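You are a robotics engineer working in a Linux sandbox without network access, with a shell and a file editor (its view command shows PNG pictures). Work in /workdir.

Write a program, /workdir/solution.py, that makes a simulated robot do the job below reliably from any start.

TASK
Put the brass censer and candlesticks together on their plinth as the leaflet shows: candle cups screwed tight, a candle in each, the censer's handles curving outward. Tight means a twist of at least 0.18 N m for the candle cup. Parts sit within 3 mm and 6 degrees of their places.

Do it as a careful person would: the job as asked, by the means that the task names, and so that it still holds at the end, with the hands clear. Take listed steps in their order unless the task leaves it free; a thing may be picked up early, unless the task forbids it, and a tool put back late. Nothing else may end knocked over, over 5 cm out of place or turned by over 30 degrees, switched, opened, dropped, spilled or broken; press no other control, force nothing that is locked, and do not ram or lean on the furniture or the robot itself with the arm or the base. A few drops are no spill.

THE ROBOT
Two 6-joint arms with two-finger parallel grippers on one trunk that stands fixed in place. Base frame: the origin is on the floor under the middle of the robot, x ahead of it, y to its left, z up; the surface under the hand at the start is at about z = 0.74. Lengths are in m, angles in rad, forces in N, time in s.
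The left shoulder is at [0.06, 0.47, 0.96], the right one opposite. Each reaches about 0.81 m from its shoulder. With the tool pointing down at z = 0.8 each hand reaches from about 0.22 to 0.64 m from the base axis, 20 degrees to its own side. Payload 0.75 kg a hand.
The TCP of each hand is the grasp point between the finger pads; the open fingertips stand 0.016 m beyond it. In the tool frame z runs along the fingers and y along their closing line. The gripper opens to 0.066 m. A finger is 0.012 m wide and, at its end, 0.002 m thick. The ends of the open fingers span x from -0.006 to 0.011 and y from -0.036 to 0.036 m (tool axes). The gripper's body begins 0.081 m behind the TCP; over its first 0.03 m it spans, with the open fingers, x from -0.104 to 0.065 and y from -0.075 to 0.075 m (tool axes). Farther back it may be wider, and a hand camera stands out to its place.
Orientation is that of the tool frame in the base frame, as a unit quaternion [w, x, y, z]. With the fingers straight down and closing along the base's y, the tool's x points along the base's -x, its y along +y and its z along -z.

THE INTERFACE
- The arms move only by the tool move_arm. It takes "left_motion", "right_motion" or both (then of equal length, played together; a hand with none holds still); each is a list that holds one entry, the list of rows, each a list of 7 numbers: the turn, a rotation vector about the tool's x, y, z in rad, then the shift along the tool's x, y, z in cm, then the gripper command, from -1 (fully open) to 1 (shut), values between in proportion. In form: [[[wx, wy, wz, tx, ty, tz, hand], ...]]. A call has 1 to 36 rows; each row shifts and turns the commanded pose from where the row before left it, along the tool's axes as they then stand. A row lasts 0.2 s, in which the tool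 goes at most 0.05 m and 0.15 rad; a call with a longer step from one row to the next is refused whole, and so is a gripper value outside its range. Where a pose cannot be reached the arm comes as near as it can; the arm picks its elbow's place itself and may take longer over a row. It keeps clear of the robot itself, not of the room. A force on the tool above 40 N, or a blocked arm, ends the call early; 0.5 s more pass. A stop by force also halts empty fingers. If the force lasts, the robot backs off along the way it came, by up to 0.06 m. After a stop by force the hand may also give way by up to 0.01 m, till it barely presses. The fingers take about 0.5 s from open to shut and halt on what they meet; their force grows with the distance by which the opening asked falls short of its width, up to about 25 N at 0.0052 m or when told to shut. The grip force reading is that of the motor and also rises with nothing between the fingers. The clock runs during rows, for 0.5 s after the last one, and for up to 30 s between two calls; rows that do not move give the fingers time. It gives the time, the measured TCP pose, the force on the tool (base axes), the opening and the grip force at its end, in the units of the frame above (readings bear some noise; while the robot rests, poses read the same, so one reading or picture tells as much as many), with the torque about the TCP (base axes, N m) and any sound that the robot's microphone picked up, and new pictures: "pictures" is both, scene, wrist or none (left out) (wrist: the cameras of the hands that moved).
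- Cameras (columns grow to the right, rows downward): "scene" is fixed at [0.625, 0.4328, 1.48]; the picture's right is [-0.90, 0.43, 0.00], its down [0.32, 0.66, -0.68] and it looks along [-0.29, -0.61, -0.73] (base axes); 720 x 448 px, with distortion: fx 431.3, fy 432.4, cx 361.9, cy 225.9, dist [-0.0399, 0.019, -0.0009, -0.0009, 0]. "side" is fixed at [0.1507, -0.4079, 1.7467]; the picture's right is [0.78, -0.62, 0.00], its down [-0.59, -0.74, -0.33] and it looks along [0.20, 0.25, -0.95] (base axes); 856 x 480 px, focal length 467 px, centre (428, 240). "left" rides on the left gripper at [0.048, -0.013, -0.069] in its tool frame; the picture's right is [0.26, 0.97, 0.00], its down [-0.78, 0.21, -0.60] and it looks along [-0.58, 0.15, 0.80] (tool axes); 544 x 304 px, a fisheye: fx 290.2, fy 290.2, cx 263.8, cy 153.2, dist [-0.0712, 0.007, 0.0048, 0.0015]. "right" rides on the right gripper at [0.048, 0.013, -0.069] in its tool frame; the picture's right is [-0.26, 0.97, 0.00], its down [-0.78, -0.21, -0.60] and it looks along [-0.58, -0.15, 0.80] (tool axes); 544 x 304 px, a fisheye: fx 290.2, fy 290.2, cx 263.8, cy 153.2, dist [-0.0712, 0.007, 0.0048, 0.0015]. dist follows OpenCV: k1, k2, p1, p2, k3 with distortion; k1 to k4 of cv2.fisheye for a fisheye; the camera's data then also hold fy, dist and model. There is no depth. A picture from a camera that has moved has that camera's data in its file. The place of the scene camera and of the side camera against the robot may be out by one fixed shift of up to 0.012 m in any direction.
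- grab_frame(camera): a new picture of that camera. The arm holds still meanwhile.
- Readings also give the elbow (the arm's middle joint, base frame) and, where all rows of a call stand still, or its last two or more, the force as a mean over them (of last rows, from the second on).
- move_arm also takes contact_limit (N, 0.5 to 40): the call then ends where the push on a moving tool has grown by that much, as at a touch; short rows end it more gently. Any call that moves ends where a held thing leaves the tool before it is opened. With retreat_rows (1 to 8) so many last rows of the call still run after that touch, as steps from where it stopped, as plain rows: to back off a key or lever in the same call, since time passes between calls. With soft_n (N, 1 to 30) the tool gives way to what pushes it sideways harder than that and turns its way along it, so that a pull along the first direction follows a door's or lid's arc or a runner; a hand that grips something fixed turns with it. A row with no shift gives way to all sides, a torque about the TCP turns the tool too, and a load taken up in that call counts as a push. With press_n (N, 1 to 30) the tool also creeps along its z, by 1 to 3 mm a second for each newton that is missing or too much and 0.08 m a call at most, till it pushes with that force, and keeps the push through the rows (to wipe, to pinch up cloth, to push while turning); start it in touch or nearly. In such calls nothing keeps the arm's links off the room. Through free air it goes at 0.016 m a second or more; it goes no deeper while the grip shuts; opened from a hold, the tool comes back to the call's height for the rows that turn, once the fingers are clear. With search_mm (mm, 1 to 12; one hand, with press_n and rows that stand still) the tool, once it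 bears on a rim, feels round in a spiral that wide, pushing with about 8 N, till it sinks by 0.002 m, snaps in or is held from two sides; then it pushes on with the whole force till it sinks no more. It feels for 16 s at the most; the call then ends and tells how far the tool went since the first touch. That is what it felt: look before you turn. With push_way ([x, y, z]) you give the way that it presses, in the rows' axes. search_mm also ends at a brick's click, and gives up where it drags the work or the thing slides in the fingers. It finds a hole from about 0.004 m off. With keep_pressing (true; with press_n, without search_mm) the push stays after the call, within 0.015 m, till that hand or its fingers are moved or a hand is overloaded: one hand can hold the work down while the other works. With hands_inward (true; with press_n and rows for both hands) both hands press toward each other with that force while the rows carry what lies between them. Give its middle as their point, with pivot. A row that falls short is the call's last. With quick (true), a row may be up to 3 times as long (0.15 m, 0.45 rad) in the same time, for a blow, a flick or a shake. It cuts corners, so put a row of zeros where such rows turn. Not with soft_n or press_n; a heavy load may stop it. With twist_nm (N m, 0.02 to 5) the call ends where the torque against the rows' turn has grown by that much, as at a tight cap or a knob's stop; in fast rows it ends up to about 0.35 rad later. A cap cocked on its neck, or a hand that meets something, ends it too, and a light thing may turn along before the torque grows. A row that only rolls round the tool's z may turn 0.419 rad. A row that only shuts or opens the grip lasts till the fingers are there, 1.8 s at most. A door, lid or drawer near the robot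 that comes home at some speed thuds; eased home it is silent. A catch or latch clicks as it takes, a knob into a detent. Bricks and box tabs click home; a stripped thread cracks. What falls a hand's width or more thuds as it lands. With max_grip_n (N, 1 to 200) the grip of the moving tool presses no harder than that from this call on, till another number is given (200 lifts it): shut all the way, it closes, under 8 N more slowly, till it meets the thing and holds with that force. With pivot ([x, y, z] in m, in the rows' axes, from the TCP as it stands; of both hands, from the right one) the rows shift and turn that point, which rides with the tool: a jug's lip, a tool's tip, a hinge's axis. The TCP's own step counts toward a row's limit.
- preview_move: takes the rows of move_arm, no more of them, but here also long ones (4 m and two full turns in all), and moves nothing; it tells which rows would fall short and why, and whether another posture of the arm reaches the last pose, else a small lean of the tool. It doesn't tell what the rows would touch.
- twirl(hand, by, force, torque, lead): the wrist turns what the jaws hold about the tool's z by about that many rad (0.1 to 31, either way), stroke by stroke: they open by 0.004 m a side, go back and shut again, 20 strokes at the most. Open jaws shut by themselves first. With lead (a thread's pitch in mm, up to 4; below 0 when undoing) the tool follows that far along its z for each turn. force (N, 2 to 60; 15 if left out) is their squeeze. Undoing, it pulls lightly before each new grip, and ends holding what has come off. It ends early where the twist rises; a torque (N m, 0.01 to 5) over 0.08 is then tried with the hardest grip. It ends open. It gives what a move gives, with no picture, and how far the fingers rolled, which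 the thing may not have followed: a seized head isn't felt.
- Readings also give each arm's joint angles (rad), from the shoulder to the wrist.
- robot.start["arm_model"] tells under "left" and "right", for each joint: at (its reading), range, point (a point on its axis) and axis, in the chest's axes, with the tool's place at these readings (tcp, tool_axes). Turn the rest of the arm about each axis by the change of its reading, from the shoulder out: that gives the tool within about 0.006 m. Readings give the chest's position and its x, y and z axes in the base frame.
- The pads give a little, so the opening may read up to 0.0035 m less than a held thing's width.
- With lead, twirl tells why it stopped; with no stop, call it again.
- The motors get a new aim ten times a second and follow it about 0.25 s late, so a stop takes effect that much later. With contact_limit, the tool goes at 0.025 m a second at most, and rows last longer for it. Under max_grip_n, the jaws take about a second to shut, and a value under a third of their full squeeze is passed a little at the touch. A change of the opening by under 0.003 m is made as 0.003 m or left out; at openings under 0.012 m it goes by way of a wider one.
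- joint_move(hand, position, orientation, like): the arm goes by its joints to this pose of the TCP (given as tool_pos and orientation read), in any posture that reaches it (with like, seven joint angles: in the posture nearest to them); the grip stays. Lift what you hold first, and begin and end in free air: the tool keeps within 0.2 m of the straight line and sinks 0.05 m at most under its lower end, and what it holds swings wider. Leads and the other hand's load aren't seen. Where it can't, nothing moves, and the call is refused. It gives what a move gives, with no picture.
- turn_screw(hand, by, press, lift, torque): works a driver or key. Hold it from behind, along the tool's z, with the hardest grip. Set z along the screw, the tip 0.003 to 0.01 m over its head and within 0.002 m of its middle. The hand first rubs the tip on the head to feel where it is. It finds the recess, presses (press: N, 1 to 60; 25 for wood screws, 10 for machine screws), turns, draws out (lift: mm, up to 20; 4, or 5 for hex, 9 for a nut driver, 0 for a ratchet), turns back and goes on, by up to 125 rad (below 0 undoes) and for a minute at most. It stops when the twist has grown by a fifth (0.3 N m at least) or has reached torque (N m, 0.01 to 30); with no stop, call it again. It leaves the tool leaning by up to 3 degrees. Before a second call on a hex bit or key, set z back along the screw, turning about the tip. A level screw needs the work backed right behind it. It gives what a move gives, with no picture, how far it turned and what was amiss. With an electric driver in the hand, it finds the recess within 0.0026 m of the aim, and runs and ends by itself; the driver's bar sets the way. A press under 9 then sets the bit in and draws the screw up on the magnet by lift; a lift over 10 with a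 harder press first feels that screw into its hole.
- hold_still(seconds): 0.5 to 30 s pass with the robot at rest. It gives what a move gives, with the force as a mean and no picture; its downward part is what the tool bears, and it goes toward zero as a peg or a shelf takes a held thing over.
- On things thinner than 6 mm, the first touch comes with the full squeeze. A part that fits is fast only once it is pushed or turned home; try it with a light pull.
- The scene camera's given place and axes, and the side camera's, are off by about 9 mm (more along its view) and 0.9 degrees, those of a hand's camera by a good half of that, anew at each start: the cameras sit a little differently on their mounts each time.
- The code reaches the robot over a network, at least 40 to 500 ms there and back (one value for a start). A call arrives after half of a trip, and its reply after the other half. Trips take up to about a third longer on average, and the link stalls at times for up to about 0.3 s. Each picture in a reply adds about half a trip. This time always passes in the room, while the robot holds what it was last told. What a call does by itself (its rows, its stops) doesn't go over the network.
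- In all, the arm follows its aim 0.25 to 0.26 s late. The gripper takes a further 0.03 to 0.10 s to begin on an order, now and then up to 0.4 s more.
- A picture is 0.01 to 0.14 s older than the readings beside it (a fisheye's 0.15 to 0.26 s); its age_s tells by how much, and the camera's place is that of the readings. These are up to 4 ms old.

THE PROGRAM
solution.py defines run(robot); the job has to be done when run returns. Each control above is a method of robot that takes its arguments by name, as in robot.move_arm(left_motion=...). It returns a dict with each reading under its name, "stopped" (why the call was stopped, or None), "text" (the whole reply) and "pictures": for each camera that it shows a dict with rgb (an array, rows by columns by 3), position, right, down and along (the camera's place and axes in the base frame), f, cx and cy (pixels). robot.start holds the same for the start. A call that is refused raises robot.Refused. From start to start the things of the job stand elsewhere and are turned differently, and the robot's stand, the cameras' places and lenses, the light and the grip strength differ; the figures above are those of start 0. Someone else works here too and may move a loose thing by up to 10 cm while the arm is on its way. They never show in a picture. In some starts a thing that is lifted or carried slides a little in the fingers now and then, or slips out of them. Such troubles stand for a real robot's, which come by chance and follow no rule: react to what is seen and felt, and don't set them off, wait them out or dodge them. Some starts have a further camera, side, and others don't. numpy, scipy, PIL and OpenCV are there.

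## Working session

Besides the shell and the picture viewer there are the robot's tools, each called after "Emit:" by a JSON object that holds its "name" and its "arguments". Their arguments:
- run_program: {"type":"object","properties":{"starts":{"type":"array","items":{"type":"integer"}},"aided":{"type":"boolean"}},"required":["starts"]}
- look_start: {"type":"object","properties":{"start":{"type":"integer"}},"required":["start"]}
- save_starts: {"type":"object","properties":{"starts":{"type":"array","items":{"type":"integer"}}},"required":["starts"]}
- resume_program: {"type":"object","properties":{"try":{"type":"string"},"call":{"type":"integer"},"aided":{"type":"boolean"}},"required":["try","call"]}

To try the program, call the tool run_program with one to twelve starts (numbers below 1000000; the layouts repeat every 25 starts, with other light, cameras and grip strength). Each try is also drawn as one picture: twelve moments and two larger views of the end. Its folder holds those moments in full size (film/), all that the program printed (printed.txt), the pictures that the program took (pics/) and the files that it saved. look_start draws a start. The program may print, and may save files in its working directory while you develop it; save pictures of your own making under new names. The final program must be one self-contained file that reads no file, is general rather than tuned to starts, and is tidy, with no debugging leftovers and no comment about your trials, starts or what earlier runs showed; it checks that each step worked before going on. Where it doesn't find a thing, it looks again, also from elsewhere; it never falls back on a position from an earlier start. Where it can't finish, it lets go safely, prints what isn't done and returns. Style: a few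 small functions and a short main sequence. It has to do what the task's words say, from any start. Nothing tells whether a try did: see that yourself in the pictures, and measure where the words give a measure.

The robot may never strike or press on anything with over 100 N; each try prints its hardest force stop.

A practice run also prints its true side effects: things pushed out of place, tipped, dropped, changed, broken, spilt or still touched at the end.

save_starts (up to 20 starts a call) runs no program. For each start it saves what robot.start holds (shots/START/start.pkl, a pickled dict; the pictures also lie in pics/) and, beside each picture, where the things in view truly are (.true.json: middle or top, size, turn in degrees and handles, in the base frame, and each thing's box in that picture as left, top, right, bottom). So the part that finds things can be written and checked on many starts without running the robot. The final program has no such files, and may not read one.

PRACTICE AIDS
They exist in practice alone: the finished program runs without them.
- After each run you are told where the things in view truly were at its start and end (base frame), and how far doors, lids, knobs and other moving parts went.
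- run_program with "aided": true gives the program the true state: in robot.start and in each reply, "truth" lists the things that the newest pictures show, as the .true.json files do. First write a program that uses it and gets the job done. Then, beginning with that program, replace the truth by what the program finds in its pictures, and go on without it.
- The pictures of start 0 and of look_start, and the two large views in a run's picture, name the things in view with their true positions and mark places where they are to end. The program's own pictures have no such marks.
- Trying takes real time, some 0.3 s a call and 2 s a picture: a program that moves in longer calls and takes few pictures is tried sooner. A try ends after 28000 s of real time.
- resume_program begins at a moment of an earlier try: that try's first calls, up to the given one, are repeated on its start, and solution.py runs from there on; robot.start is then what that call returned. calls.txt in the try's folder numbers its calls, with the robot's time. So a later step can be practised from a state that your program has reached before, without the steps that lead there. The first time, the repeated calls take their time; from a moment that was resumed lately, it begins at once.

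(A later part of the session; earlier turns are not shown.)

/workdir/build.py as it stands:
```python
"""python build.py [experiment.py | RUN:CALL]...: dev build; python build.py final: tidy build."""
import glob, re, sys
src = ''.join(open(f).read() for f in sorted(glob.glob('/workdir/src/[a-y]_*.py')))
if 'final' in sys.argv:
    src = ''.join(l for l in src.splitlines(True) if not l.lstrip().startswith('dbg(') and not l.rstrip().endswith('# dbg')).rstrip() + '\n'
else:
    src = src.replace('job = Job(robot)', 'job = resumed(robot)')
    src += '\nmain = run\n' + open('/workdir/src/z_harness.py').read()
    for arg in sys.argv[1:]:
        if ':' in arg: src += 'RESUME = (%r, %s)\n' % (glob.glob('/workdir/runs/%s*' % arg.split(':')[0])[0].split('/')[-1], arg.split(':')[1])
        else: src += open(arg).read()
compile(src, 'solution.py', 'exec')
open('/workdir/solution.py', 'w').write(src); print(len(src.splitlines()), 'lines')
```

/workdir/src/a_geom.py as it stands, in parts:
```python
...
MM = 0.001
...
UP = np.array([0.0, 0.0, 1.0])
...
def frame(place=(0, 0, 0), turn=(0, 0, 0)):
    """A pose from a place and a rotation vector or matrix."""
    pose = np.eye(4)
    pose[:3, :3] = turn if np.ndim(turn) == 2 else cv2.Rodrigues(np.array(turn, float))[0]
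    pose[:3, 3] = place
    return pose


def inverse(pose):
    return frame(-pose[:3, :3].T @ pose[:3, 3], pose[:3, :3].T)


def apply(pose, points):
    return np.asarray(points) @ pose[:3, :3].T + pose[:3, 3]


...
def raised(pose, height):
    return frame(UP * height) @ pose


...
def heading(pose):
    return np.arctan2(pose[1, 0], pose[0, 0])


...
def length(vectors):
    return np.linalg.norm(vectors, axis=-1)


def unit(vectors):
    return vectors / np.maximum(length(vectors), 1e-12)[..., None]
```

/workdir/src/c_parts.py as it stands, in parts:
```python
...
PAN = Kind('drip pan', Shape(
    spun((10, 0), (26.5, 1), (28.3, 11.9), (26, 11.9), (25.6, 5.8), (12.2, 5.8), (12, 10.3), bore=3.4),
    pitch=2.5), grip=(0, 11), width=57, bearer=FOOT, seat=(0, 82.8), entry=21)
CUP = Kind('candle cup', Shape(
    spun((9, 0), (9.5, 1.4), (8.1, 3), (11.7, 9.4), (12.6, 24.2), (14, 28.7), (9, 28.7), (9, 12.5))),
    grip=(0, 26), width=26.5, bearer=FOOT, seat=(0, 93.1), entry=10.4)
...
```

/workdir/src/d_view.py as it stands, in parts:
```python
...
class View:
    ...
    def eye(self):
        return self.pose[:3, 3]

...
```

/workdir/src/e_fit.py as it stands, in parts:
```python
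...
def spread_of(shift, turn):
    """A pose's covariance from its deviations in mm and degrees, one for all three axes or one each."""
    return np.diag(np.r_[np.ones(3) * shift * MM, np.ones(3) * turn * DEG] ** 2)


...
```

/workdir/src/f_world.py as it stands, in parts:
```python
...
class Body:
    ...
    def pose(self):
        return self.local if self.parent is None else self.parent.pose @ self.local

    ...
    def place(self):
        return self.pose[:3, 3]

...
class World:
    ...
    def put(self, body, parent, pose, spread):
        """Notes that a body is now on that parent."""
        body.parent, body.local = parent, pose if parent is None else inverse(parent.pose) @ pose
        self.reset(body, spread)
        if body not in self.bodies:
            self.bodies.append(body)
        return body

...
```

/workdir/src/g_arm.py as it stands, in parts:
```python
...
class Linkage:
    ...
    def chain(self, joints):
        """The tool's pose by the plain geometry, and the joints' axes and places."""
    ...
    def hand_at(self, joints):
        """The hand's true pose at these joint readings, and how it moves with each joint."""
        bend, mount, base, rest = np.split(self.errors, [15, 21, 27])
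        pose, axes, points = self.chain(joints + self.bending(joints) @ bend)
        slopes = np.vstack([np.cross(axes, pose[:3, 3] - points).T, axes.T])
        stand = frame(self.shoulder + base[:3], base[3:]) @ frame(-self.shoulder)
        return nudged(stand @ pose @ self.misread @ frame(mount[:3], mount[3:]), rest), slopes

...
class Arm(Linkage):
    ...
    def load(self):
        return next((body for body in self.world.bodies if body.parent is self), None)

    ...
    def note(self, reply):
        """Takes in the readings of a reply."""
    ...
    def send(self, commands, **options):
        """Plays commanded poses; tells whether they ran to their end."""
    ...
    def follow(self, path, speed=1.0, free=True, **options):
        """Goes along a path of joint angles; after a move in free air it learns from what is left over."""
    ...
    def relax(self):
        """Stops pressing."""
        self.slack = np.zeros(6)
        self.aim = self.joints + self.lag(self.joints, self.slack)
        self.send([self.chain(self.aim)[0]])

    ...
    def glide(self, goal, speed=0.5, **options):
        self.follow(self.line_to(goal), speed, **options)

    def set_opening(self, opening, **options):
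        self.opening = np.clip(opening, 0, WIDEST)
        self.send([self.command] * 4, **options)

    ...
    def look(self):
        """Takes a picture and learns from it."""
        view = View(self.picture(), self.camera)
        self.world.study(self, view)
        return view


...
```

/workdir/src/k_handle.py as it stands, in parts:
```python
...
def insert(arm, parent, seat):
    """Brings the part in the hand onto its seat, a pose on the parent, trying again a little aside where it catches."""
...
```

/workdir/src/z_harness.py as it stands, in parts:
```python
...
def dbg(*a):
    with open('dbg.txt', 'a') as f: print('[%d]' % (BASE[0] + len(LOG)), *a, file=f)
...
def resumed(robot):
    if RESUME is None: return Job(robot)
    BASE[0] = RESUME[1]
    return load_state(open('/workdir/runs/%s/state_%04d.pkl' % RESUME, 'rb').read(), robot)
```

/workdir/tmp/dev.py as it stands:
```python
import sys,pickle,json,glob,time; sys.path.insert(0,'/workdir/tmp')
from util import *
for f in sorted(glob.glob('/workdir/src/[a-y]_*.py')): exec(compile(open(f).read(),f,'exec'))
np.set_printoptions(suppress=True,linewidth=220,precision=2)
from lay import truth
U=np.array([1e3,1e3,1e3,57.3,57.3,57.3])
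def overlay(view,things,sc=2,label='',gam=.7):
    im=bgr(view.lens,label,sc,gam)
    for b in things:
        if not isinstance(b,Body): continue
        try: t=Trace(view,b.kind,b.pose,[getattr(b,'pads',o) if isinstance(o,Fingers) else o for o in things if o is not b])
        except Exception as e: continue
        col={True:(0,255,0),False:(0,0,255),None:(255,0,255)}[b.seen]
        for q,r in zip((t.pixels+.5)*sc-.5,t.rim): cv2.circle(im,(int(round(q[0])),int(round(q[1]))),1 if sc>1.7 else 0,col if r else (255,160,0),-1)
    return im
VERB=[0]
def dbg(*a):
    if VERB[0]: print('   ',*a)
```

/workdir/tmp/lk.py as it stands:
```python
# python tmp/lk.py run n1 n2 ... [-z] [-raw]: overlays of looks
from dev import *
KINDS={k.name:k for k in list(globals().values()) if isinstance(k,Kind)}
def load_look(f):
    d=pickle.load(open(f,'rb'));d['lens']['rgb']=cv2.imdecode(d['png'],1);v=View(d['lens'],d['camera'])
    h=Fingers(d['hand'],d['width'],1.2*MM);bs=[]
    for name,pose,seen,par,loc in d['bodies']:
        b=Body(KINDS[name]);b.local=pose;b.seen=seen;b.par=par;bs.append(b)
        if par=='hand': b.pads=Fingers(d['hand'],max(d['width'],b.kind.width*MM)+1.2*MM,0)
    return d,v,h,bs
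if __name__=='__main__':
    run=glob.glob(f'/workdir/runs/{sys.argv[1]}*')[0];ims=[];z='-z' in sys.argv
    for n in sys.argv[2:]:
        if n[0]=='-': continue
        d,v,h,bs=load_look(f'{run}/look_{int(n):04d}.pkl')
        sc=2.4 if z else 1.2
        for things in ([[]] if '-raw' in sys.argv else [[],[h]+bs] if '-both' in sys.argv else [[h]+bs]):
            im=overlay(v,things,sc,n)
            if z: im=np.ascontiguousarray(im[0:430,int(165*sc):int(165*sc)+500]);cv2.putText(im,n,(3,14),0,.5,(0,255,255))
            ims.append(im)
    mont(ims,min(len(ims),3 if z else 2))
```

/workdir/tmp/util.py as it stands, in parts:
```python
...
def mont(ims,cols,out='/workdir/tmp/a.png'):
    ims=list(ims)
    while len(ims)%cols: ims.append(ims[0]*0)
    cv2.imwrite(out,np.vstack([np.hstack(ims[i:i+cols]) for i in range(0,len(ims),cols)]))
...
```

View /workdir/tmp/a.png

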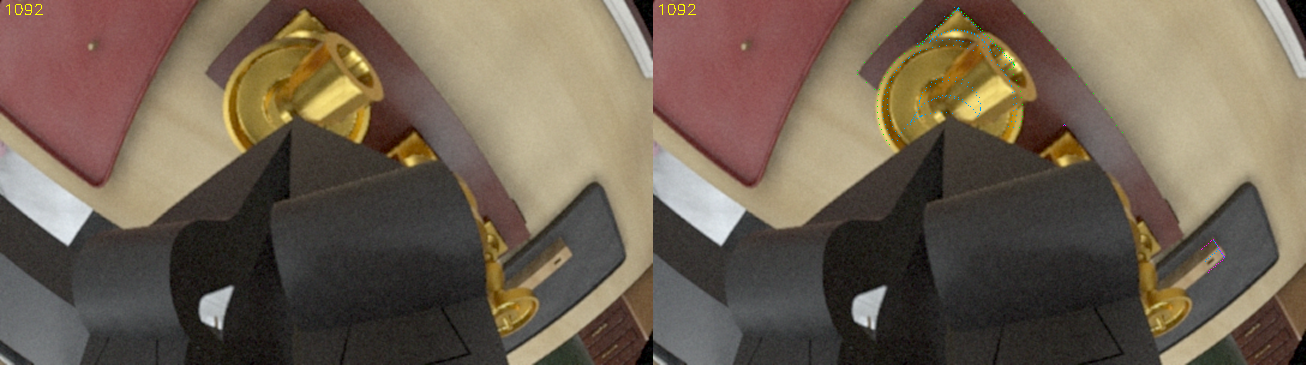

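View /workdir/runs/017_start0/film.png

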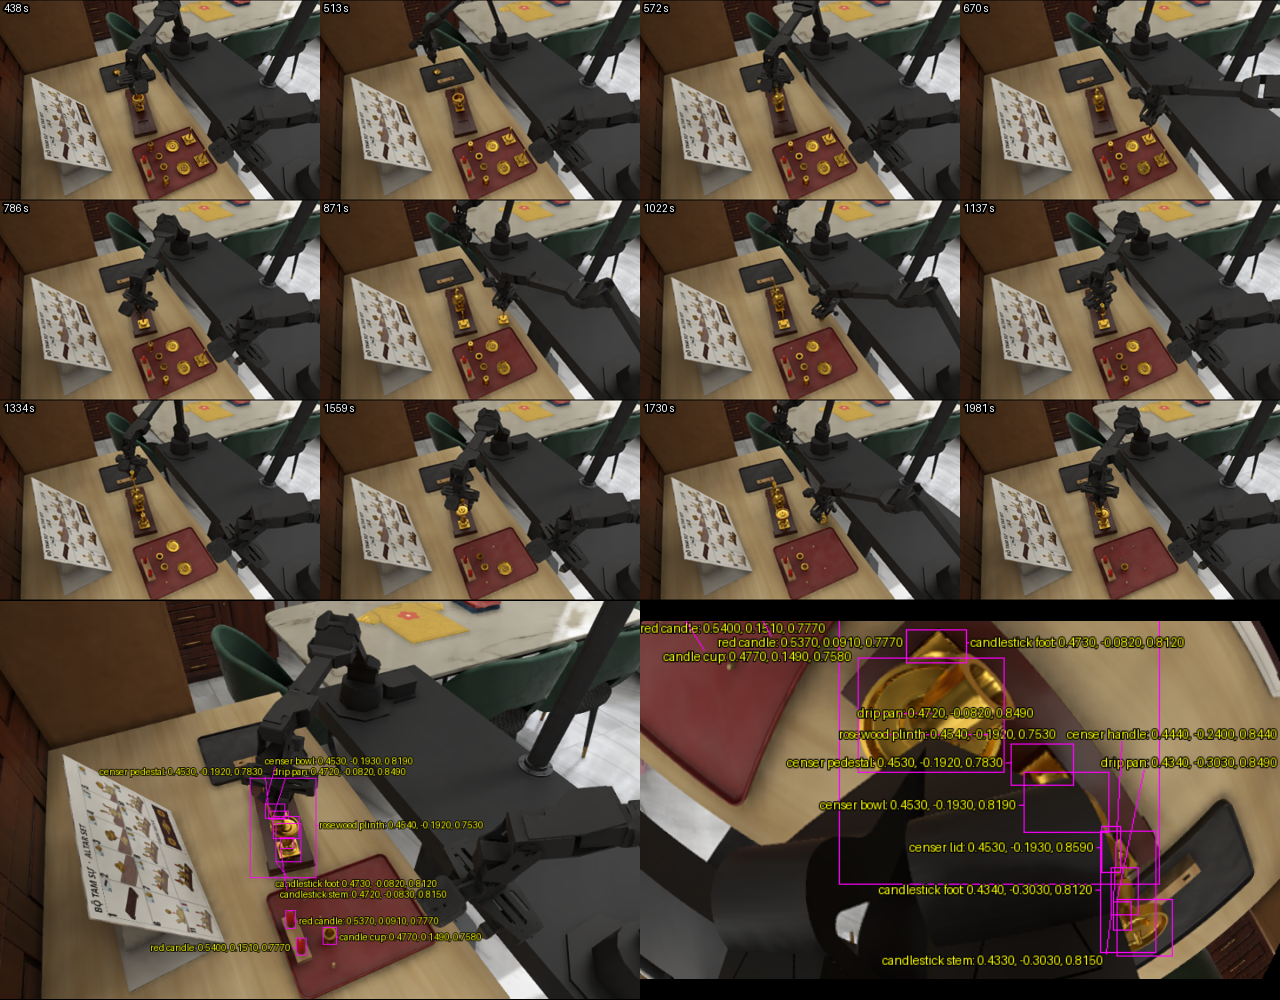

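```bash
cd /workdir/tmp; cat > t.py <<'E'
from lk import *
d,v,h,bs=load_look('/workdir/runs/016_start0/look_1090.pkl')
a=d['lens']['rgb'][...,::-1]; b=cv2.imread('/workdir/runs/017_start0/pics/1158_right.png')
mont([cv2.resize(np.ascontiguousarray(x[0:200,180:380]),None,fx=3.5,fy=3.5,interpolation=cv2.INTER_CUBIC) for x in (a,b)],2)
s,L=pickle.load(open('/workdir/runs/017_start0/log.pkl','rb'))
s0,L0=pickle.load(open('/workdir/runs/016_start0/log.pkl','rb'))
for k in ('right_tool_pos','right_joint angles','right_gripper_width','clock'): print(k,s[k],L0[-1][2][k])
E
python t.py; sed -n 1,3p ../runs/017_start0/calls.txt; grep -n "STOP\|TROUBLE" ../runs/016_start0/dbg.txt; ls ../runs/016_start0/pics | wc -l; ls ../runs/016_start0/pics | tail -3
```

```text
right_tool_pos [0.4701, -0.0825, 0.9001] [0.4699, -0.083, 0.897]
right_joint angles [0.752, 0.787, 0.0, 0.883, 0.016, 1.415, 0.136] [0.75, 0.789, 0.0, 0.89, 0.016, 1.408, 0.134]
right_gripper_width 0.0243 0.0243
clock 1958.9 1958.3
1 0.9 s joint_move
2 2.5 s move_arm
3 5.8 s move_arm
14:[237] STOP move_arm stopped in row 1 (right hand): the held thing left the tool; the commanded pose is now the measured one
460
997_right.png
999_right.json
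999_right.png
```

View /workdir/tmp/a.png

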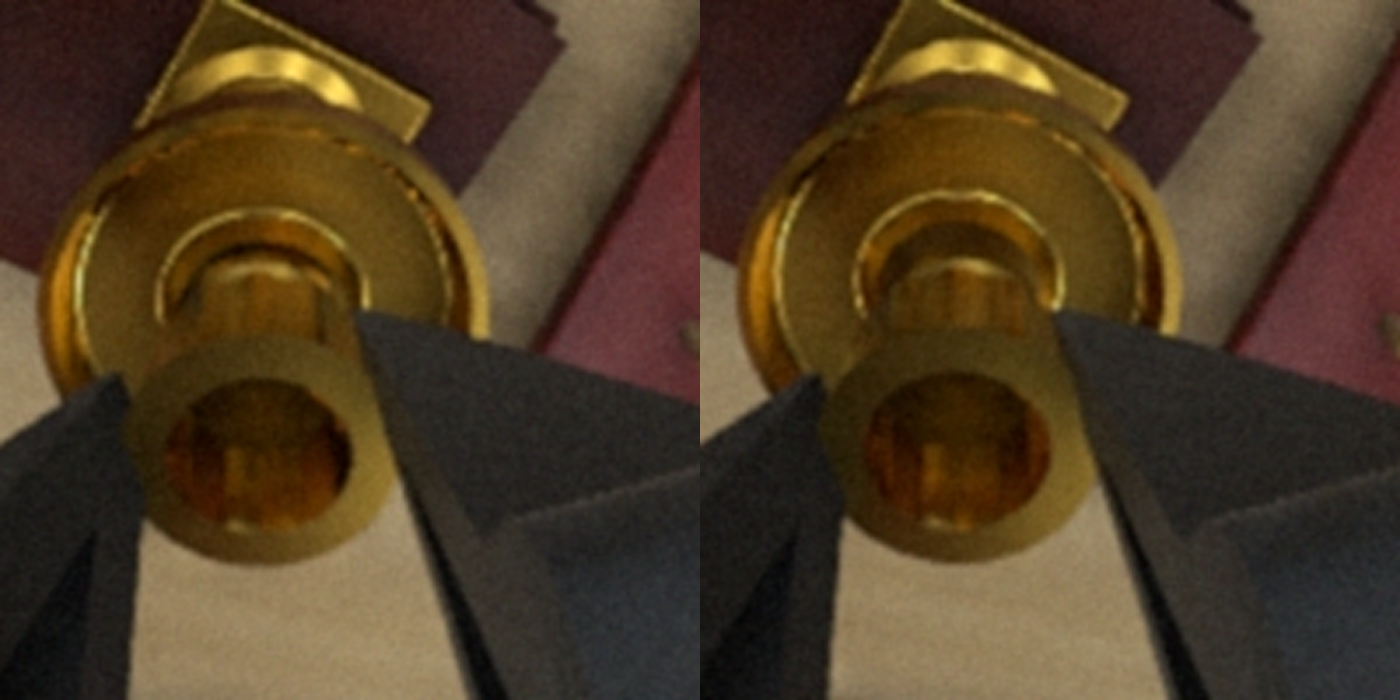

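```bash
cd /workdir
cat > tmp/exp.py <<'E'
def main(robot):
    job = resumed(robot); arm = job.right; world = job.world
    cup = arm.load
    arm.note(robot.start)
    pan = [b for b in job.fitted if b.kind is PAN and length(b.place[:2] - cup.place[:2]) < .02][0]
    foot = pan.parent
    seat = frame(UP * CUP.seat[1] * MM)
    def rel(): return apply(inverse(foot.pose), cup.place) * 1000
    def show(tag):
        dbg(tag, 'cup', rel(), 'j', (arm.joints * 1000).round(), 'lag', ((arm.aim - arm.joints) * 1000).round(), 'w %.1f' % (arm.width * 1000), 'M', arm.reply['right_moment'], 'F', arm.reply['right_contact_force'], arm.reply['stopped'])
    def roll(to, speed=1, **o):
        arm.aim = arm.aim.copy()
        rows = []
        whole = to - arm.aim[5]
        aims = []
        n = int(abs(whole) / (0.13)) + 1
        for i in range(n):
            arm.aim = arm.aim + np.eye(6)[5] * whole / n
            aims.append(arm.aim)
        return arm.send([arm.chain(a)[0] for a in aims + aims[-1:]], **o)
    arm.glide(raised(arm.pose, .02), .3, free=False)
    arm.look()
    arm.follow([np.r_[arm.joints[:5], -2.6]])
    arm.look()
    for k in range(4):
        goal = foot.pose @ frame(UP * CUP.seat[1] * MM, UP * (heading(cup.pose) - heading(foot.pose)))
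        insert(arm, foot, inverse(foot.pose) @ goal)
        show('in')
        if rel()[2] - 93.1 < 7.3: break
    for stroke in range(7):
        arm.follow([arm.joints + np.eye(6)[1] * 0.004 / -arm.hand_at(arm.joints)[1][2, 1]], 0.2, free=False)
        show('pressed')
        tight = False
        for to in np.linspace(arm.joints[5], 2.8, 9)[1:]:
            ok = roll(to, twist_nm=0.25)
            show('roll')
            if not ok: tight = True; break
        arm.look(); show('looked')
        if tight: break
        if rel()[2] - 93.1 > 7.3: break
        arm.relax()
        arm.set_opening(0.034)
        show('open')
        roll(-2.8)
        arm.set_opening(0)
        show('shut')
        arm.look(); show('looked')
    if tight:
        arm.relax(); show('relaxed')
        for k in range(6):
            arm.aim = arm.aim + np.eye(6)[5] * 0.03
            arm.send([arm.chain(arm.aim)[0]] * 3); show('more')
            if abs(arm.reply['right_moment'][2]) > .45: break
    arm.relax()
    arm.set_opening(0.04)
    world.put(cup, foot, cup.pose, spread_of(1, 1))
    arm.look()
    arm.glide(raised(arm.pose, .03), .3); arm.look(); show('end')
    arm.glide(frame(unit(arm.pose[:3, 0] * [1, 1, 0]) * -0.03) @ arm.pose, .3); arm.look(); show('end')
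E
python build.py 016:1090 tmp/exp.py
```

```text
1548 lines
```

Emit:
{"name": "resume_program", "arguments": {"try": "016_start0", "call": 1090}}

```text
start 0: the program ran to its end; ended at 2313 s after 185 calls; force stops 0; side effects: none; picture: runs/018_start0/film.png
truly, at the start (base frame, m): rosewood plinth middle [0.454, -0.192, 0.753], turned -100.0 degrees; candlestick foot middle [0.321, 0.184, 0.796], turned -92.0 degrees; candlestick stem middle [0.497, 0.201, 0.772], turned -92.0 degrees; drip pan middle [0.404, 0.18, 0.75], turned -92.0 degrees; red candle middle [0.543, 0.15, 0.777], turned -92.0 degrees; candlestick foot middle [0.317, 0.074, 0.796], turned -92.0 degrees; candlestick stem middle [0.491, 0.042, 0.772], turned -92.0 degrees; drip pan middle [0.4, 0.07, 0.75], turned -92.0 degrees; red candle middle [0.541, 0.09, 0.777], turned -92.0 degrees; censer pedestal middle [0.325, -0.451, 0.767], turned -93.0 degrees; censer bowl middle [0.39, -0.549, 0.769], turned -93.0 degrees; censer handle middle [0.415, -0.449, 0.776], turned -93.0 degrees; censer handle middle [0.475, -0.452, 0.776], turned -93.0 degrees; censer lid middle [0.473, -0.543, 0.765], turned -48.0 degrees; lotus bud finial middle [0.319, -0.612, 0.76], turned 78.0 degrees; candle cup middle [0.48, 0.147, 0.758], turned -92.0 degrees
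truly, at the end (base frame, m): rosewood plinth middle [0.454, -0.192, 0.753], turned -100.0 degrees; candlestick foot middle [0.434, -0.302, 0.812], turned 170.0 degrees; candlestick stem middle [0.433, -0.303, 0.815], turned -108.0 degrees; drip pan middle [0.434, -0.303, 0.849], turned -139.0 degrees; red candle middle [0.54, 0.151, 0.777], turned -93.0 degrees; candlestick foot middle [0.473, -0.081, 0.812], turned -100.0 degrees; candlestick stem middle [0.473, -0.082, 0.815], turned 152.0 degrees; drip pan middle [0.473, -0.082, 0.849], turned -145.0 degrees; red candle middle [0.537, 0.091, 0.777], turned -93.0 degrees; censer pedestal middle [0.453, -0.192, 0.783], turned -100.0 degrees; censer bowl middle [0.453, -0.193, 0.819], turned -101.0 degrees; censer handle middle [0.462, -0.146, 0.844], turned 79.0 degrees; censer handle middle [0.444, -0.239, 0.844], turned -101.0 degrees; censer lid middle [0.454, -0.193, 0.859], turned 20.0 degrees; lotus bud finial middle [0.454, -0.193, 0.885], turned 138.0 degrees; candle cup middle [0.477, 0.149, 0.758], turned -93.0 degrees
real 589 s, cpu 10 s, calls 185
```

```bash
cd /workdir; grep -v " look \|travel" runs/018*/dbg.txt | sed -E 's/ +/ /g; s/\[ /[/g; s/\. / /g' | cut -c1-200
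```

```text
[1101] hover off [0 -1.35 -4.57 -0.09 0.34 0.01]
[1103] hover off [-0.64 -0.42 0.95 -0.07 0.22 -0.05]
[1104] line [0.13 -1.65]
[1105] line [0.35 -1.14]
[1106] line [0.25 -1.22]
[1107] line [1.24 1.29]
[1108] line [-0.57 0.15]
[1109] line [-0.61 0.08]
[1110] line [-0.54 0.15]
[1112] down [1.71 -0.55 12.06 -0.15 0.06 0.34] [-0 -1 7 4 -13 6.]
[1113] down [3.17 -0.18 11.64 0.11 -0.24 0.23] [2 10 7 4 -6 6.]
[1115] lowered 0 [2.73 -1.39 12.45 -0.25 0.07 0.27]
[1115] in cup [3 -0.81 105.54] j [742 888 681 21 1587 -2613.] lag [1 -37 5 2 -12 1.] w 24.3 M [0.19, -0.06, 0.03] F [-7.9, -7.8, -5.1] None
[1122] hover off [2.34 -0.86 1.43 0.26 -0.3 -0.08]
[1124] hover off [-0.55 -0.29 -0.64 -0.11 0.22 0.04]
[1125] line [-0.13 -1.23]
[1126] line [-0.19 -1.27]
[1127] line [-0.17 -1.11]
[1128] line [-0.25 -0.65]
[1129] line [-0.48 -2.04]
[1130] line [0.29 -2.38]
[1131] line [0.44 -2.97]
[1133] down [0.13 -0.54 12.16 -0.2 0.4 0.08] [1 9 -2 -2 1 2.]
[1134] down [0.2 -0.48 12.07 -0.32 0.51 0.09] [1 6 3 -2 -4 2.]
[1136] lowered 0 [0.36 -0.86 12.22 -0.3 0.5 0.13]
[1136] in cup [0.56 -0.67 105.32] j [744 880 700 24 1576 -2609.] lag [1 -37 3 2 -2 3.] w 24.3 M [0.19, -0.05, 0.01] F [-2.0, -0.9, -3.3] None
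[1143] hover off [-0.18 0.11 0.92 -0.12 -0.1 0.23]
[1145] hover off [0.04 -0.51 -0.81 -0.2 0.06 0.06]
[1146] line [1 -0.86]
[1147] line [0.54 -0.7 ]
[1148] line [-0.79 -0.62]
[1149] line [-0.02 1.25]
[1150] line [0.31 -1.64]
[1151] line [0.42 -1.05]
[1152] line [0.27 -0.39]
[1153] down [1.13 0.57 11.97 0.13 0.03 0.06] [1 7 -6 -2 5 4.]
[1154] down [1.22 0.65 11.87 0.13 0.03 0.06] [1 10 -4 -3 5 4.]
[1156] lowered 0 [1.28 0.24 12.01 0.12 -0 0.06]
[1156] in cup [1.28 0.57 105.1 ] j [745 866 728 23 1546 -2608.] lag [1 -37 5 1 -7 2.] w 24.3 M [-0.03, 0.16, -0.02] F [4.0, 3.8, -0.6] None
[1163] hover off [1.39 -1.46 0.93 -0.23 0.12 0.19]
[1165] hover off [-0.73 0.38 0.24 -0.26 0.09 0.27]
[1166] line [-0.56 -1.06]
[1167] line [0.52 -1.2 ]
[1168] line [-0.27 0.15]
[1169] down [-1.65 0.83 12.08 -0.14 0.31 0.02] [-0 0 -8 -3 3 -3.]
[1170] down [-1.18 1.24 12 -0.13 0.19 0.03] [-2 5 -5 -1 3 -3.]
[1171] down [-0.61 1.69 11.78 -0.12 0.08 0.03] [-0 8 -5 -1 5 -3.]
[1173] lowered 0 [0.08 2.02 11.81 0.03 -0.12 0.05]
[1173] in cup [-0.21 2.12 104.89] j [750 859 740 17 1534 -2602.] lag [1 -35 9 2 -6 4.] w 24.3 M [-0.15, 0.31, 0.02] F [12.5, 11.0, 2.7] None
[1174] pressed cup [-0.01 1.78 104.76] j [750 860 737 17 1536 -2604.] lag [1 -7 12 2 -8 6.] w 24.3 M [0.09, -0.23, -0.04] F [-10.5, -8.2, 3.3] None
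[1175] roll cup [1.22 3.32 105 ] j [750 864 730 17 1539 -1937.] lag [1 -11 19 2 -11 8.] w 24.3 M [-0.1, 0.22, 0.04] F [4.9, 3.7, 9.5] None
[1176] roll cup [3.18 3.4 104.89] j [747 859 742 17 1527 -1262.] lag [4 -6 7 2 1 9.] w 24.3 M [-0.15, 0.23, 0.03] F [17.1, 15.2, 13.0] None
[1177] roll cup [4.61 1.97 104.95] j [745 859 742 16 1529 -588.] lag [6 -6 7 3 -1 10.] w 24.3 M [0.07, -0.26, 0.06] F [1.6, -0.5, 7.1] None
[1178] roll cup [6.21 1.04 104.49] j [745 859 744 14 1525 89.] lag [6 -6 5 5 3 9.] w 24.3 M [-0.23, 0.32, 0.07] F [16.7, 12.1, 12.3] None
[1179] roll cup [5.01 -0.55 103.93] j [745 857 747 14 1531 766.] lag [6 -4 2 5 -3 7.] w 24.3 M [-0.12, 0.11, 0.03] F [7.6, 4.9, 10.4] None
[1180] roll cup [3.27 -0.22 104.03] j [747 857 749 14 1529 1442.] lag [4 -4 0 5 -1 7.] w 24.3 M [-0.13, 0.1, 0.04] F [4.4, 1.6, 9.9] None
[1181] roll cup [1.66 0.45 104.04] j [750 855 752 14 1525 2121.] lag [1 -2 -3 5 3 4.] w 24.3 M [-0.21, 0.04, 0.02] F [4.7, 4.3, 10.2] None
[1182] roll cup [-0.16 0.63 98.1 ] j [752 873 738 16 1536 2791.] lag [-1 -20 11 3 -8 9.] w 24.3 M [0.31, -0.21, 0.0] F [-18.0, -17.1, -3.8] None
[1183] looked cup [0.14 0.48 98.99] j [752 873 738 16 1538 2791.] lag [-1 -20 11 3 -10 9.] w 24.3 M [0.3, -0.22, -0.01] F [-16.1, -14.9, -2.9] None
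[1185] open cup [-0.21 0.27 98.33] j [752 873 742 14 1534 2791.] lag [1 -35 3 2 -4 4.] w 34.4 M [0.14, -0.27, 0.0] F [-2.5, -2.1, -2.4] None
[1188] shut cup [-0.42 1.09 99.21] j [752 871 740 16 1538 -2806.] lag [1 -33 5 0 -8 6.] w 24.5 M [-0.17, 0.01, 0.02] F [2.3, 2.7, 0.3] None
[1189] looked cup [-1.39 0.43 98.66] j [752 871 740 16 1538 -2806.] lag [1 -33 5 0 -8 6.] w 24.5 M [-0.19, 0.05, 0.01] F [1.5, 3.5, -0.2] None
[1190] pressed cup [-1.22 0.51 98.41] j [752 869 744 16 1532 -2808.] lag [1 -4 1 0 -2 8.] w 24.5 M [-0.1, -0.04, 0.01] F [-6.8, -5.6, 5.3] None
[1191] roll cup [-0.28 1.96 98.39] j [750 873 737 17 1536 -2121.] lag [3 -8 8 -1 -6 14.] w 24.5 M [-0.35, 0.25, 0.04] F [13.1, 12.9, 14.0] None
[1192] roll cup [0.51 2.62 98.1 ] j [752 873 737 16 1534 -1422.] lag [1 -8 8 0 -4 16.] w 24.5 M [-0.17, -0.04, 0.05] F [2.1, 3.8, 8.5] None
[1193] roll cup [1.11 2.36 97.91] j [750 873 738 16 1534 -723.] lag [3 -8 7 0 -4 18.] w 24.5 M [-0.16, 0.03, 0.04] F [-5.4, -4.2, 2.9] None
[1194] roll cup [1.82 2.06 97.63] j [750 874 737 16 1534 -21.] lag [3 -9 8 0 -4 17.] w 24.3 M [-0.27, 0.22, 0.09] F [13.9, 12.3, 12.6] None
[1195] roll cup [1.83 1.31 97.56] j [750 876 733 16 1538 679.] lag [3 -11 12 0 -8 18.] w 24.3 M [0.39, -0.27, 0.06] F [-16.8, -16.3, 0.0] None
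[1196] roll cup [1.75 0.92 97.37] j [750 876 733 16 1538 1379.] lag [3 -11 12 0 -8 19.] w 24.3 M [-0.22, 0.17, 0.04] F [11.4, 8.8, 10.5] None
[1197] roll cup [1.13 0.71 97.18] j [750 876 735 14 1536 2080.] lag [3 -11 10 2 -6 19.] w 24.3 M [-0.1, 0.09, 0.08] F [7.8, 7.6, 9.9] None
[1198] roll cup [0.25 0.8 97.09] j [750 876 735 16 1536 2782.] lag [3 -11 10 0 -6 18.] w 24.3 M [-0.15, -0.02, 0.06] F [4.9, 4.1, 8.6] None
[1199] looked cup [-0.23 -0.15 96.37] j [750 876 735 16 1536 2784.] lag [3 -11 10 0 -6 16.] w 24.3 M [-0.2, 0.03, 0.07] F [5.4, 4.6, 8.6] None
[1201] open cup [-0.65 -1.39 96.17] j [750 869 749 14 1531 2777.] lag [1 -28 -7 2 -3 11.] w 34.4 M [0.16, -0.26, -0.05] F [-9.6, -8.7, -3.9] None
[1204] shut cup [-0.25 0.61 98.27] j [750 869 745 16 1532 -2815.] lag [1 -28 -3 0 -4 15.] w 24.5 M [0.17, -0.22, -0.03] F [-13.0, -12.0, -0.6] None
[1205] looked cup [-0.52 0.42 97.77] j [750 869 744 16 1532 -2815.] lag [1 -28 -2 0 -4 15.] w 24.5 M [0.21, -0.22, 0.01] F [-12.2, -11.1, -0.2] None
[1206] pressed cup [0.36 1.6 96.49] j [750 871 745 14 1525 -2817.] lag [1 -8 -3 2 3 17.] w 24.5 M [0.23, -0.34, -0.02] F [-16.3, -15.6, 0.4] None
[1207] roll cup [0.77 2.2 96.6 ] j [750 873 744 16 1527 -2133.] lag [1 -10 -2 0 1 18.] w 24.5 M [0.19, -0.26, 0.04] F [-9.1, -8.7, 0.9] None
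[1208] roll cup [1.14 2.29 96.61] j [750 873 744 16 1529 -1440.] lag [1 -10 -2 0 -1 27.] w 24.5 M [0.26, -0.39, 0.03] F [-9.9, -9.6, -0.4] None
[1209] roll cup [1.59 1.93 96.44] j [750 874 740 14 1532 -733.] lag [1 -11 2 2 -4 22.] w 24.5 M [-0.21, 0.18, 0.04] F [-2.7, -1.5, 3.7] None
[1210] roll cup [1.92 1.7 96.26] j [750 876 740 14 1531 -31.] lag [1 -13 2 2 -3 22.] w 24.3 M [-0.2, 0.36, 0.1] F [11.2, 9.4, 11.6] None
[1211] roll cup [1.72 1.32 96.19] j [752 876 737 14 1532 670.] lag [-1 -13 5 2 -4 24.] w 24.3 M [-0.23, 0.39, 0.08] F [12.4, 10.8, 10.9] None
[1212] roll cup [1.2 1.09 96.1 ] j [752 878 735 14 1534 1375.] lag [-1 -15 7 2 -6 21.] w 24.3 M [0.26, -0.04, 0.04] F [-6.4, -5.8, 1.0] None
[1213] roll cup [0.9 1.12 95.91] j [752 880 733 14 1534 2075.] lag [-1 -17 9 2 -6 23.] w 24.3 M [-0.12, 0.28, 0.02] F [9.5, 9.2, 10.3] None
[1214] roll cup [0.28 1.19 95.79] j [750 878 735 16 1532 2777.] lag [1 -15 7 0 -4 23.] w 24.3 M [0.27, 0.06, 0.06] F [-8.6, -7.2, 0.4] None
[1215] looked cup [0.03 0.67 95.08] j [750 878 735 16 1532 2777.] lag [1 -15 7 0 -4 23.] w 24.3 M [0.25, 0.04, 0.06] F [-7.0, -6.7, 0.5] None
[1217] open cup [0.67 1.05 94.75] j [752 878 737 14 1529 2765.] lag [-1 -35 5 2 -5 16.] w 34.4 M [-0.13, 0.27, -0.04] F [13.4, 13.1, 2.7] None
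[1220] shut cup [1.19 1.9 96.2 ] j [750 876 738 16 1529 -2817.] lag [1 -33 4 0 -5 17.] w 24.6 M [-0.02, -0.16, -0.01] F [0.6, 0.5, 0.9] None
[1221] looked cup [0.35 1.29 95.85] j [750 876 738 17 1529 -2817.] lag [1 -33 4 -1 -5 17.] w 24.6 M [-0.06, -0.15, -0.02] F [0.2, 0.1, 0.0] None
[1222] pressed cup [0.54 1.64 95.58] j [750 876 738 16 1525 -2819.] lag [1 -6 4 0 -1 19.] w 24.6 M [0.01, 0.19, -0.01] F [-1.1, -1.3, 6.4] None
[1223] roll cup [1.7 2.27 95.71] j [750 880 731 16 1532 -2145.] lag [1 -10 11 0 -8 28.] w 24.5 M [-0.15, 0.09, 0.05] F [5.4, 5.1, 10.6] None
[1224] roll cup [2.18 2.52 95.66] j [749 880 731 16 1532 -1442.] lag [2 -10 11 0 -8 28.] w 24.5 M [-0.03, -0.05, 0.05] F [2.9, 3.2, 8.7] None
[1225] roll cup [2.45 2 95.4 ] j [750 878 738 14 1531 -733.] lag [1 -8 4 2 -7 21.] w 24.5 M [-0.17, 0.32, 0.06] F [13.7, 12.4, 12.3] None
[1226] roll cup [1.84 1.9 95.22] j [752 878 738 14 1531 -33.] lag [-1 -8 4 2 -7 23.] w 24.5 M [0.09, 0.25, 0.04] F [-4.9, -5.4, 3.9] None
[1227] roll cup [1.64 1.68 94.93] j [752 880 737 16 1532 672.] lag [-1 -10 5 0 -8 21.] w 24.5 M [0.05, 0.24, 0.07] F [2.3, 1.6, 7.5] None
[1228] roll cup [1.05 1.81 94.83] j [752 880 737 16 1531 1374.] lag [-1 -10 5 0 -7 21.] w 24.5 M [-0.02, 0.19, 0.06] F [0.7, 1.1, 5.8] None
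[1229] roll cup [0.87 2 94.73] j [752 880 737 16 1527 2075.] lag [-1 -10 5 0 -3 23.] w 24.5 M [0.05, 0.22, 0.04] F [-6.6, -4.9, 2.9] None
[1230] roll cup [0.59 2.11 94.63] j [752 881 733 16 1531 2780.] lag [-1 -11 9 0 -7 20.] w 24.5 M [-0.02, 0.37, 0.03] F [-1.6, -1.4, 3.5] None
[1231] looked cup [0.3 1.1 94.65] j [752 881 733 14 1531 2780.] lag [-1 -11 9 2 -7 20.] w 24.5 M [-0.04, 0.3, 0.04] F [-1.3, -2.8, 4.2] None
[1233] open cup [0.5 1.11 94.9 ] j [752 881 731 12 1531 2773.] lag [1 -35 9 2 -8 11.] w 34.6 M [0.08, 0.04, -0.07] F [-0.5, -0.9, -2.4] None
[1236] shut cup [0.98 2.19 94.88] j [752 880 737 14 1529 -2817.] lag [1 -34 3 0 -6 17.] w 24.6 M [0.01, -0.18, 0.0] F [0.8, -0.1, 0.1] None
[1237] looked cup [0.26 1.29 94.67] j [752 880 737 14 1529 -2817.] lag [1 -34 3 0 -6 17.] w 24.6 M [0.0, -0.15, 0.02] F [0.4, 0.7, -0.1] None
[1238] pressed cup [0.41 1.28 94.51] j [752 878 738 12 1525 -2817.] lag [1 -4 2 2 -2 17.] w 24.6 M [-0.01, 0.21, 0.01] F [2.7, 2.8, 7.9] None
[1239] roll cup [1.29 2.29 94.23] j [750 880 737 12 1527 -2142.] lag [3 -6 3 2 -4 27.] w 24.5 M [-0.23, 0.21, 0.05] F [12.5, 10.2, 12.5] None
[1240] roll cup [1.89 2.65 94.07] j [750 880 740 12 1525 -1436.] lag [3 -6 0 2 -2 23.] w 24.5 M [0.09, -0.24, 0.06] F [0.8, 0.2, 7.7] None
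[1241] roll cup [2.28 2.28 93.79] j [750 880 740 12 1527 -735.] lag [3 -6 0 2 -4 24.] w 24.5 M [-0.14, 0.38, 0.05] F [12.8, 12.4, 12.9] None
[1242] roll cup [1.87 1.87 93.72] j [752 880 740 12 1529 -31.] lag [1 -6 0 2 -6 22.] w 24.5 M [0.12, 0.25, 0.05] F [-6.2, -6.7, 4.1] None
[1243] roll cup [1.53 1.82 93.52] j [752 880 738 12 1529 668.] lag [1 -6 2 2 -6 26.] w 24.5 M [0.22, 0.07, 0.07] F [-14.9, -13.5, 0.8] None
[1244] roll cup [1.48 1.43 93.56] j [754 883 735 12 1531 1372.] lag [-1 -9 5 2 -8 24.] w 24.5 M [0.24, -0.01, 0.04] F [-14.7, -14.1, 2.4] None
[1245] roll cup [1.06 1.46 93.36] j [754 883 735 12 1531 2077.] lag [-1 -9 5 2 -8 21.] w 24.5 M [0.05, 0.25, 0.05] F [-13.6, -13.4, 1.4] None
[1246] roll cup [1.16 1.88 93.14] j [752 887 726 12 1534 2775.] lag [1 -13 14 2 -11 25.] w 24.5 M [-0.06, 0.37, 0.03] F [6.0, 5.8, 7.9] None
[1247] looked cup [0.34 0.86 92.63] j [752 887 728 10 1534 2775.] lag [1 -13 12 4 -11 25.] w 24.5 M [-0.06, 0.32, 0.03] F [4.9, 5.5, 8.0] None
[1249] open cup [0.8 0.99 92.29] j [752 887 730 9 1531 2761.] lag [1 -35 5 1 -5 18.] w 34.6 M [-0.08, 0.28, 0.0] F [14.8, 13.1, 2.5] None
[1252] shut cup [1.09 1.95 94.49] j [752 885 728 9 1536 -2817.] lag [1 -33 7 1 -10 17.] w 24.6 M [0.07, -0.22, 0.02] F [-13.2, -11.4, -0.4] None
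[1253] looked cup [0.45 1.35 94.16] j [752 885 728 9 1536 -2817.] lag [1 -33 7 1 -10 17.] w 24.6 M [0.08, -0.29, 0.03] F [-11.4, -10.8, -0.6] None
[1254] pressed cup [0.93 1.98 93.79] j [752 883 731 10 1529 -2820.] lag [1 -4 4 0 -3 20.] w 24.6 M [-0.05, -0.15, -0.02] F [-8.6, -7.1, 4.7] None
[1255] roll cup [1.56 2.03 93.81] j [750 887 726 10 1534 -2145.] lag [3 -8 9 0 -8 28.] w 24.5 M [-0.15, 0.04, 0.07] F [2.6, 1.9, 10.9] None
[1256] roll cup [2.06 2.02 93.69] j [752 885 730 7 1532 -1438.] lag [1 -6 5 3 -6 23.] w 24.5 M [0.15, -0.17, 0.04] F [-2.2, -2.5, 6.2] None
[1257] roll cup [1.87 2.23 93.21] j [752 885 730 9 1534 -731.] lag [1 -6 5 1 -8 19.] w 24.5 M [0.05, 0.17, 0.05] F [-5.9, -5.4, 5.8] None
[1258] roll cup [1.43 2.46 92.94] j [756 888 726 7 1538 -52.] lag [-3 -9 9 3 -12 42.] w 25.0 M [0.03, 0.18, 0.31] F [0.5, 1.4, 8.5] None
[1259] roll cup [0.66 2.88 93.33] j [757 883 733 10 1532 674.] lag [-4 -4 2 0 -6 18.] w 20.2 M [-0.3, 0.29, 0.06] F [12.6, 13.0, 13.5] None
[1260] STOP move_arm stopped in row 3 (right hand): the torque grew by the amount asked; the commanded pose is now the measured one
[1260] roll cup [-0.25 2.8 93.44] j [757 883 735 9 1532 845.] lag [0 0 0 0 0 0.] w 19.5 M [0.18, -0.3, -0.13] F [-9.0, -8.1, -1.5] stopped in row 3 (right hand): the torque grew by the amount asked; t
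[1261] looked cup [-1.62 1.83 93.7 ] j [757 883 733 10 1534 840.] lag [0 0 2 -1 -2 5.] w 19.5 M [0.16, -0.2, -0.04] F [-7.8, -8.8, -2.6] None
[1262] relaxed cup [-1.5 1.72 93.79] j [757 880 738 10 1529 838.] lag [1 -32 2 0 -3 6.] w 19.5 M [-0.25, 0.34, -0.09] F [21.2, 19.9, -0.1] None
[1263] more cup [-1.67 1.95 93.8 ] j [759 876 745 9 1525 853.] lag [-1 -28 -5 1 1 21.] w 19.5 M [-0.28, 0.36, 0.17] F [13.9, 12.7, -2.7] None
[1264] more cup [-1.9 1.95 93.79] j [759 876 747 10 1524 876.] lag [-1 -28 -7 0 2 28.] w 19.5 M [-0.38, 0.23, 0.21] F [20.2, 19.5, -0.4] None
[1265] STOP move_arm stopped in row 3 (right hand): the held thing left the tool; the commanded pose is now the measured one
[1265] more cup [-1.95 2.86 97.32] j [757 869 749 16 1520 916.] lag [0 0 0 0 0 0.] w 0.0 M [0.15, -0.31, -0.02] F [-10.8, -9.2, -3.4] stopped in row 3 (right hand): the held thing left the tool; the c
[1266] more cup [-2.21 3.12 97.5 ] j [757 869 749 16 1522 944.] lag [0 0 0 0 -2 2.] w 0.0 M [0.16, -0.24, 0.0] F [-12.2, -11.5, -3.6] None
[1267] more cup [-2.1 3.25 97.69] j [757 869 747 16 1522 972.] lag [0 0 2 0 -2 4.] w 0.0 M [0.13, -0.24, 0.01] F [-12.8, -10.8, -3.9] None
[1268] more cup [-2.02 3.37 97.78] j [757 869 745 16 1522 1004.] lag [0 0 4 0 -2 2.] w 0.0 M [0.08, -0.17, 0.0] F [-9.8, -9.0, -2.6] None
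[1273] end cup [-2.19 7.12 101.79] j [757 829 663 16 1595 1009.] lag [1 21 -24 0 16 -1.] w 40.0 M [0.3, -0.15, -0.01] F [-15.7, -14.6, -5.1] None
[1275] end cup [-2.19 7.12 101.79] j [712 974 340 17 1745 967.] lag [-1 15 -10 4 5 -1.] w 40.0 M [0.1, -0.27, -0.08] F [-11.7, -10.6, -2.4] None
```

```bash
cd /workdir/tmp; python lk.py 018 1136 1156 1173 1183 1253 1261 $(ls ../runs/018_start0/look_12[67]*.pkl | tail -3 | sed 's/.*look_//; s/.pkl//') -z -raw; grep -n "SOUND" ../runs/018_start0/dbg.txt; grep "look" ../runs/018_start0/dbg.txt | grep -v looked | tail -6 | cut -c1-160
```

```text
[1247] look r [-0.8 -2.1 -0.1  0.6  0.1 -0.1] pan+70/98 cup+64/86 foot+66/88
[1253] look r [-1.3 -0.6 -0.1 -0.  -0.3 -0.1] pede+71/88 bowl+72/78 pan+69/92 cup+68/94 foot+79/92 foot+69/96 pan+80/98
[1261] look r [-1.7 -0.5 -0.  -0.1 -0.3 -0.2] pede+59/61 bowl+69/80 fini+66/79 lid+66/53 hand+74/94 pan!27/19 cup!27/13 foot+73/69 cand+76/75 cand+80/79
[1271] look r [ 1.  -0.1  0.  -0.   0.1 -0. ] pede+58/61 bowl+70/90 lid!63/4 pan+68/94 cup!54/91 foot+74/94 pan!54/57 cand+79/74 cand+79/79
[1273] look r [ 0.2 -0.3 -0.2  0.   0.1 -0. ] pede+61/72 bowl+70/94 fini+71/74 lid+73/66 pan+76/98 cup!47/96 foot+80/95 pan+75/98 cand+78/74 cand+71/60
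[1275] look r [-2.1 -0.1 -0.3  0.1 -0.3  0.1] pede+71/90 bowl+71/94 fini+65/66 lid+67/74 pan+79/96 foot+77/81 pan+76/93
```

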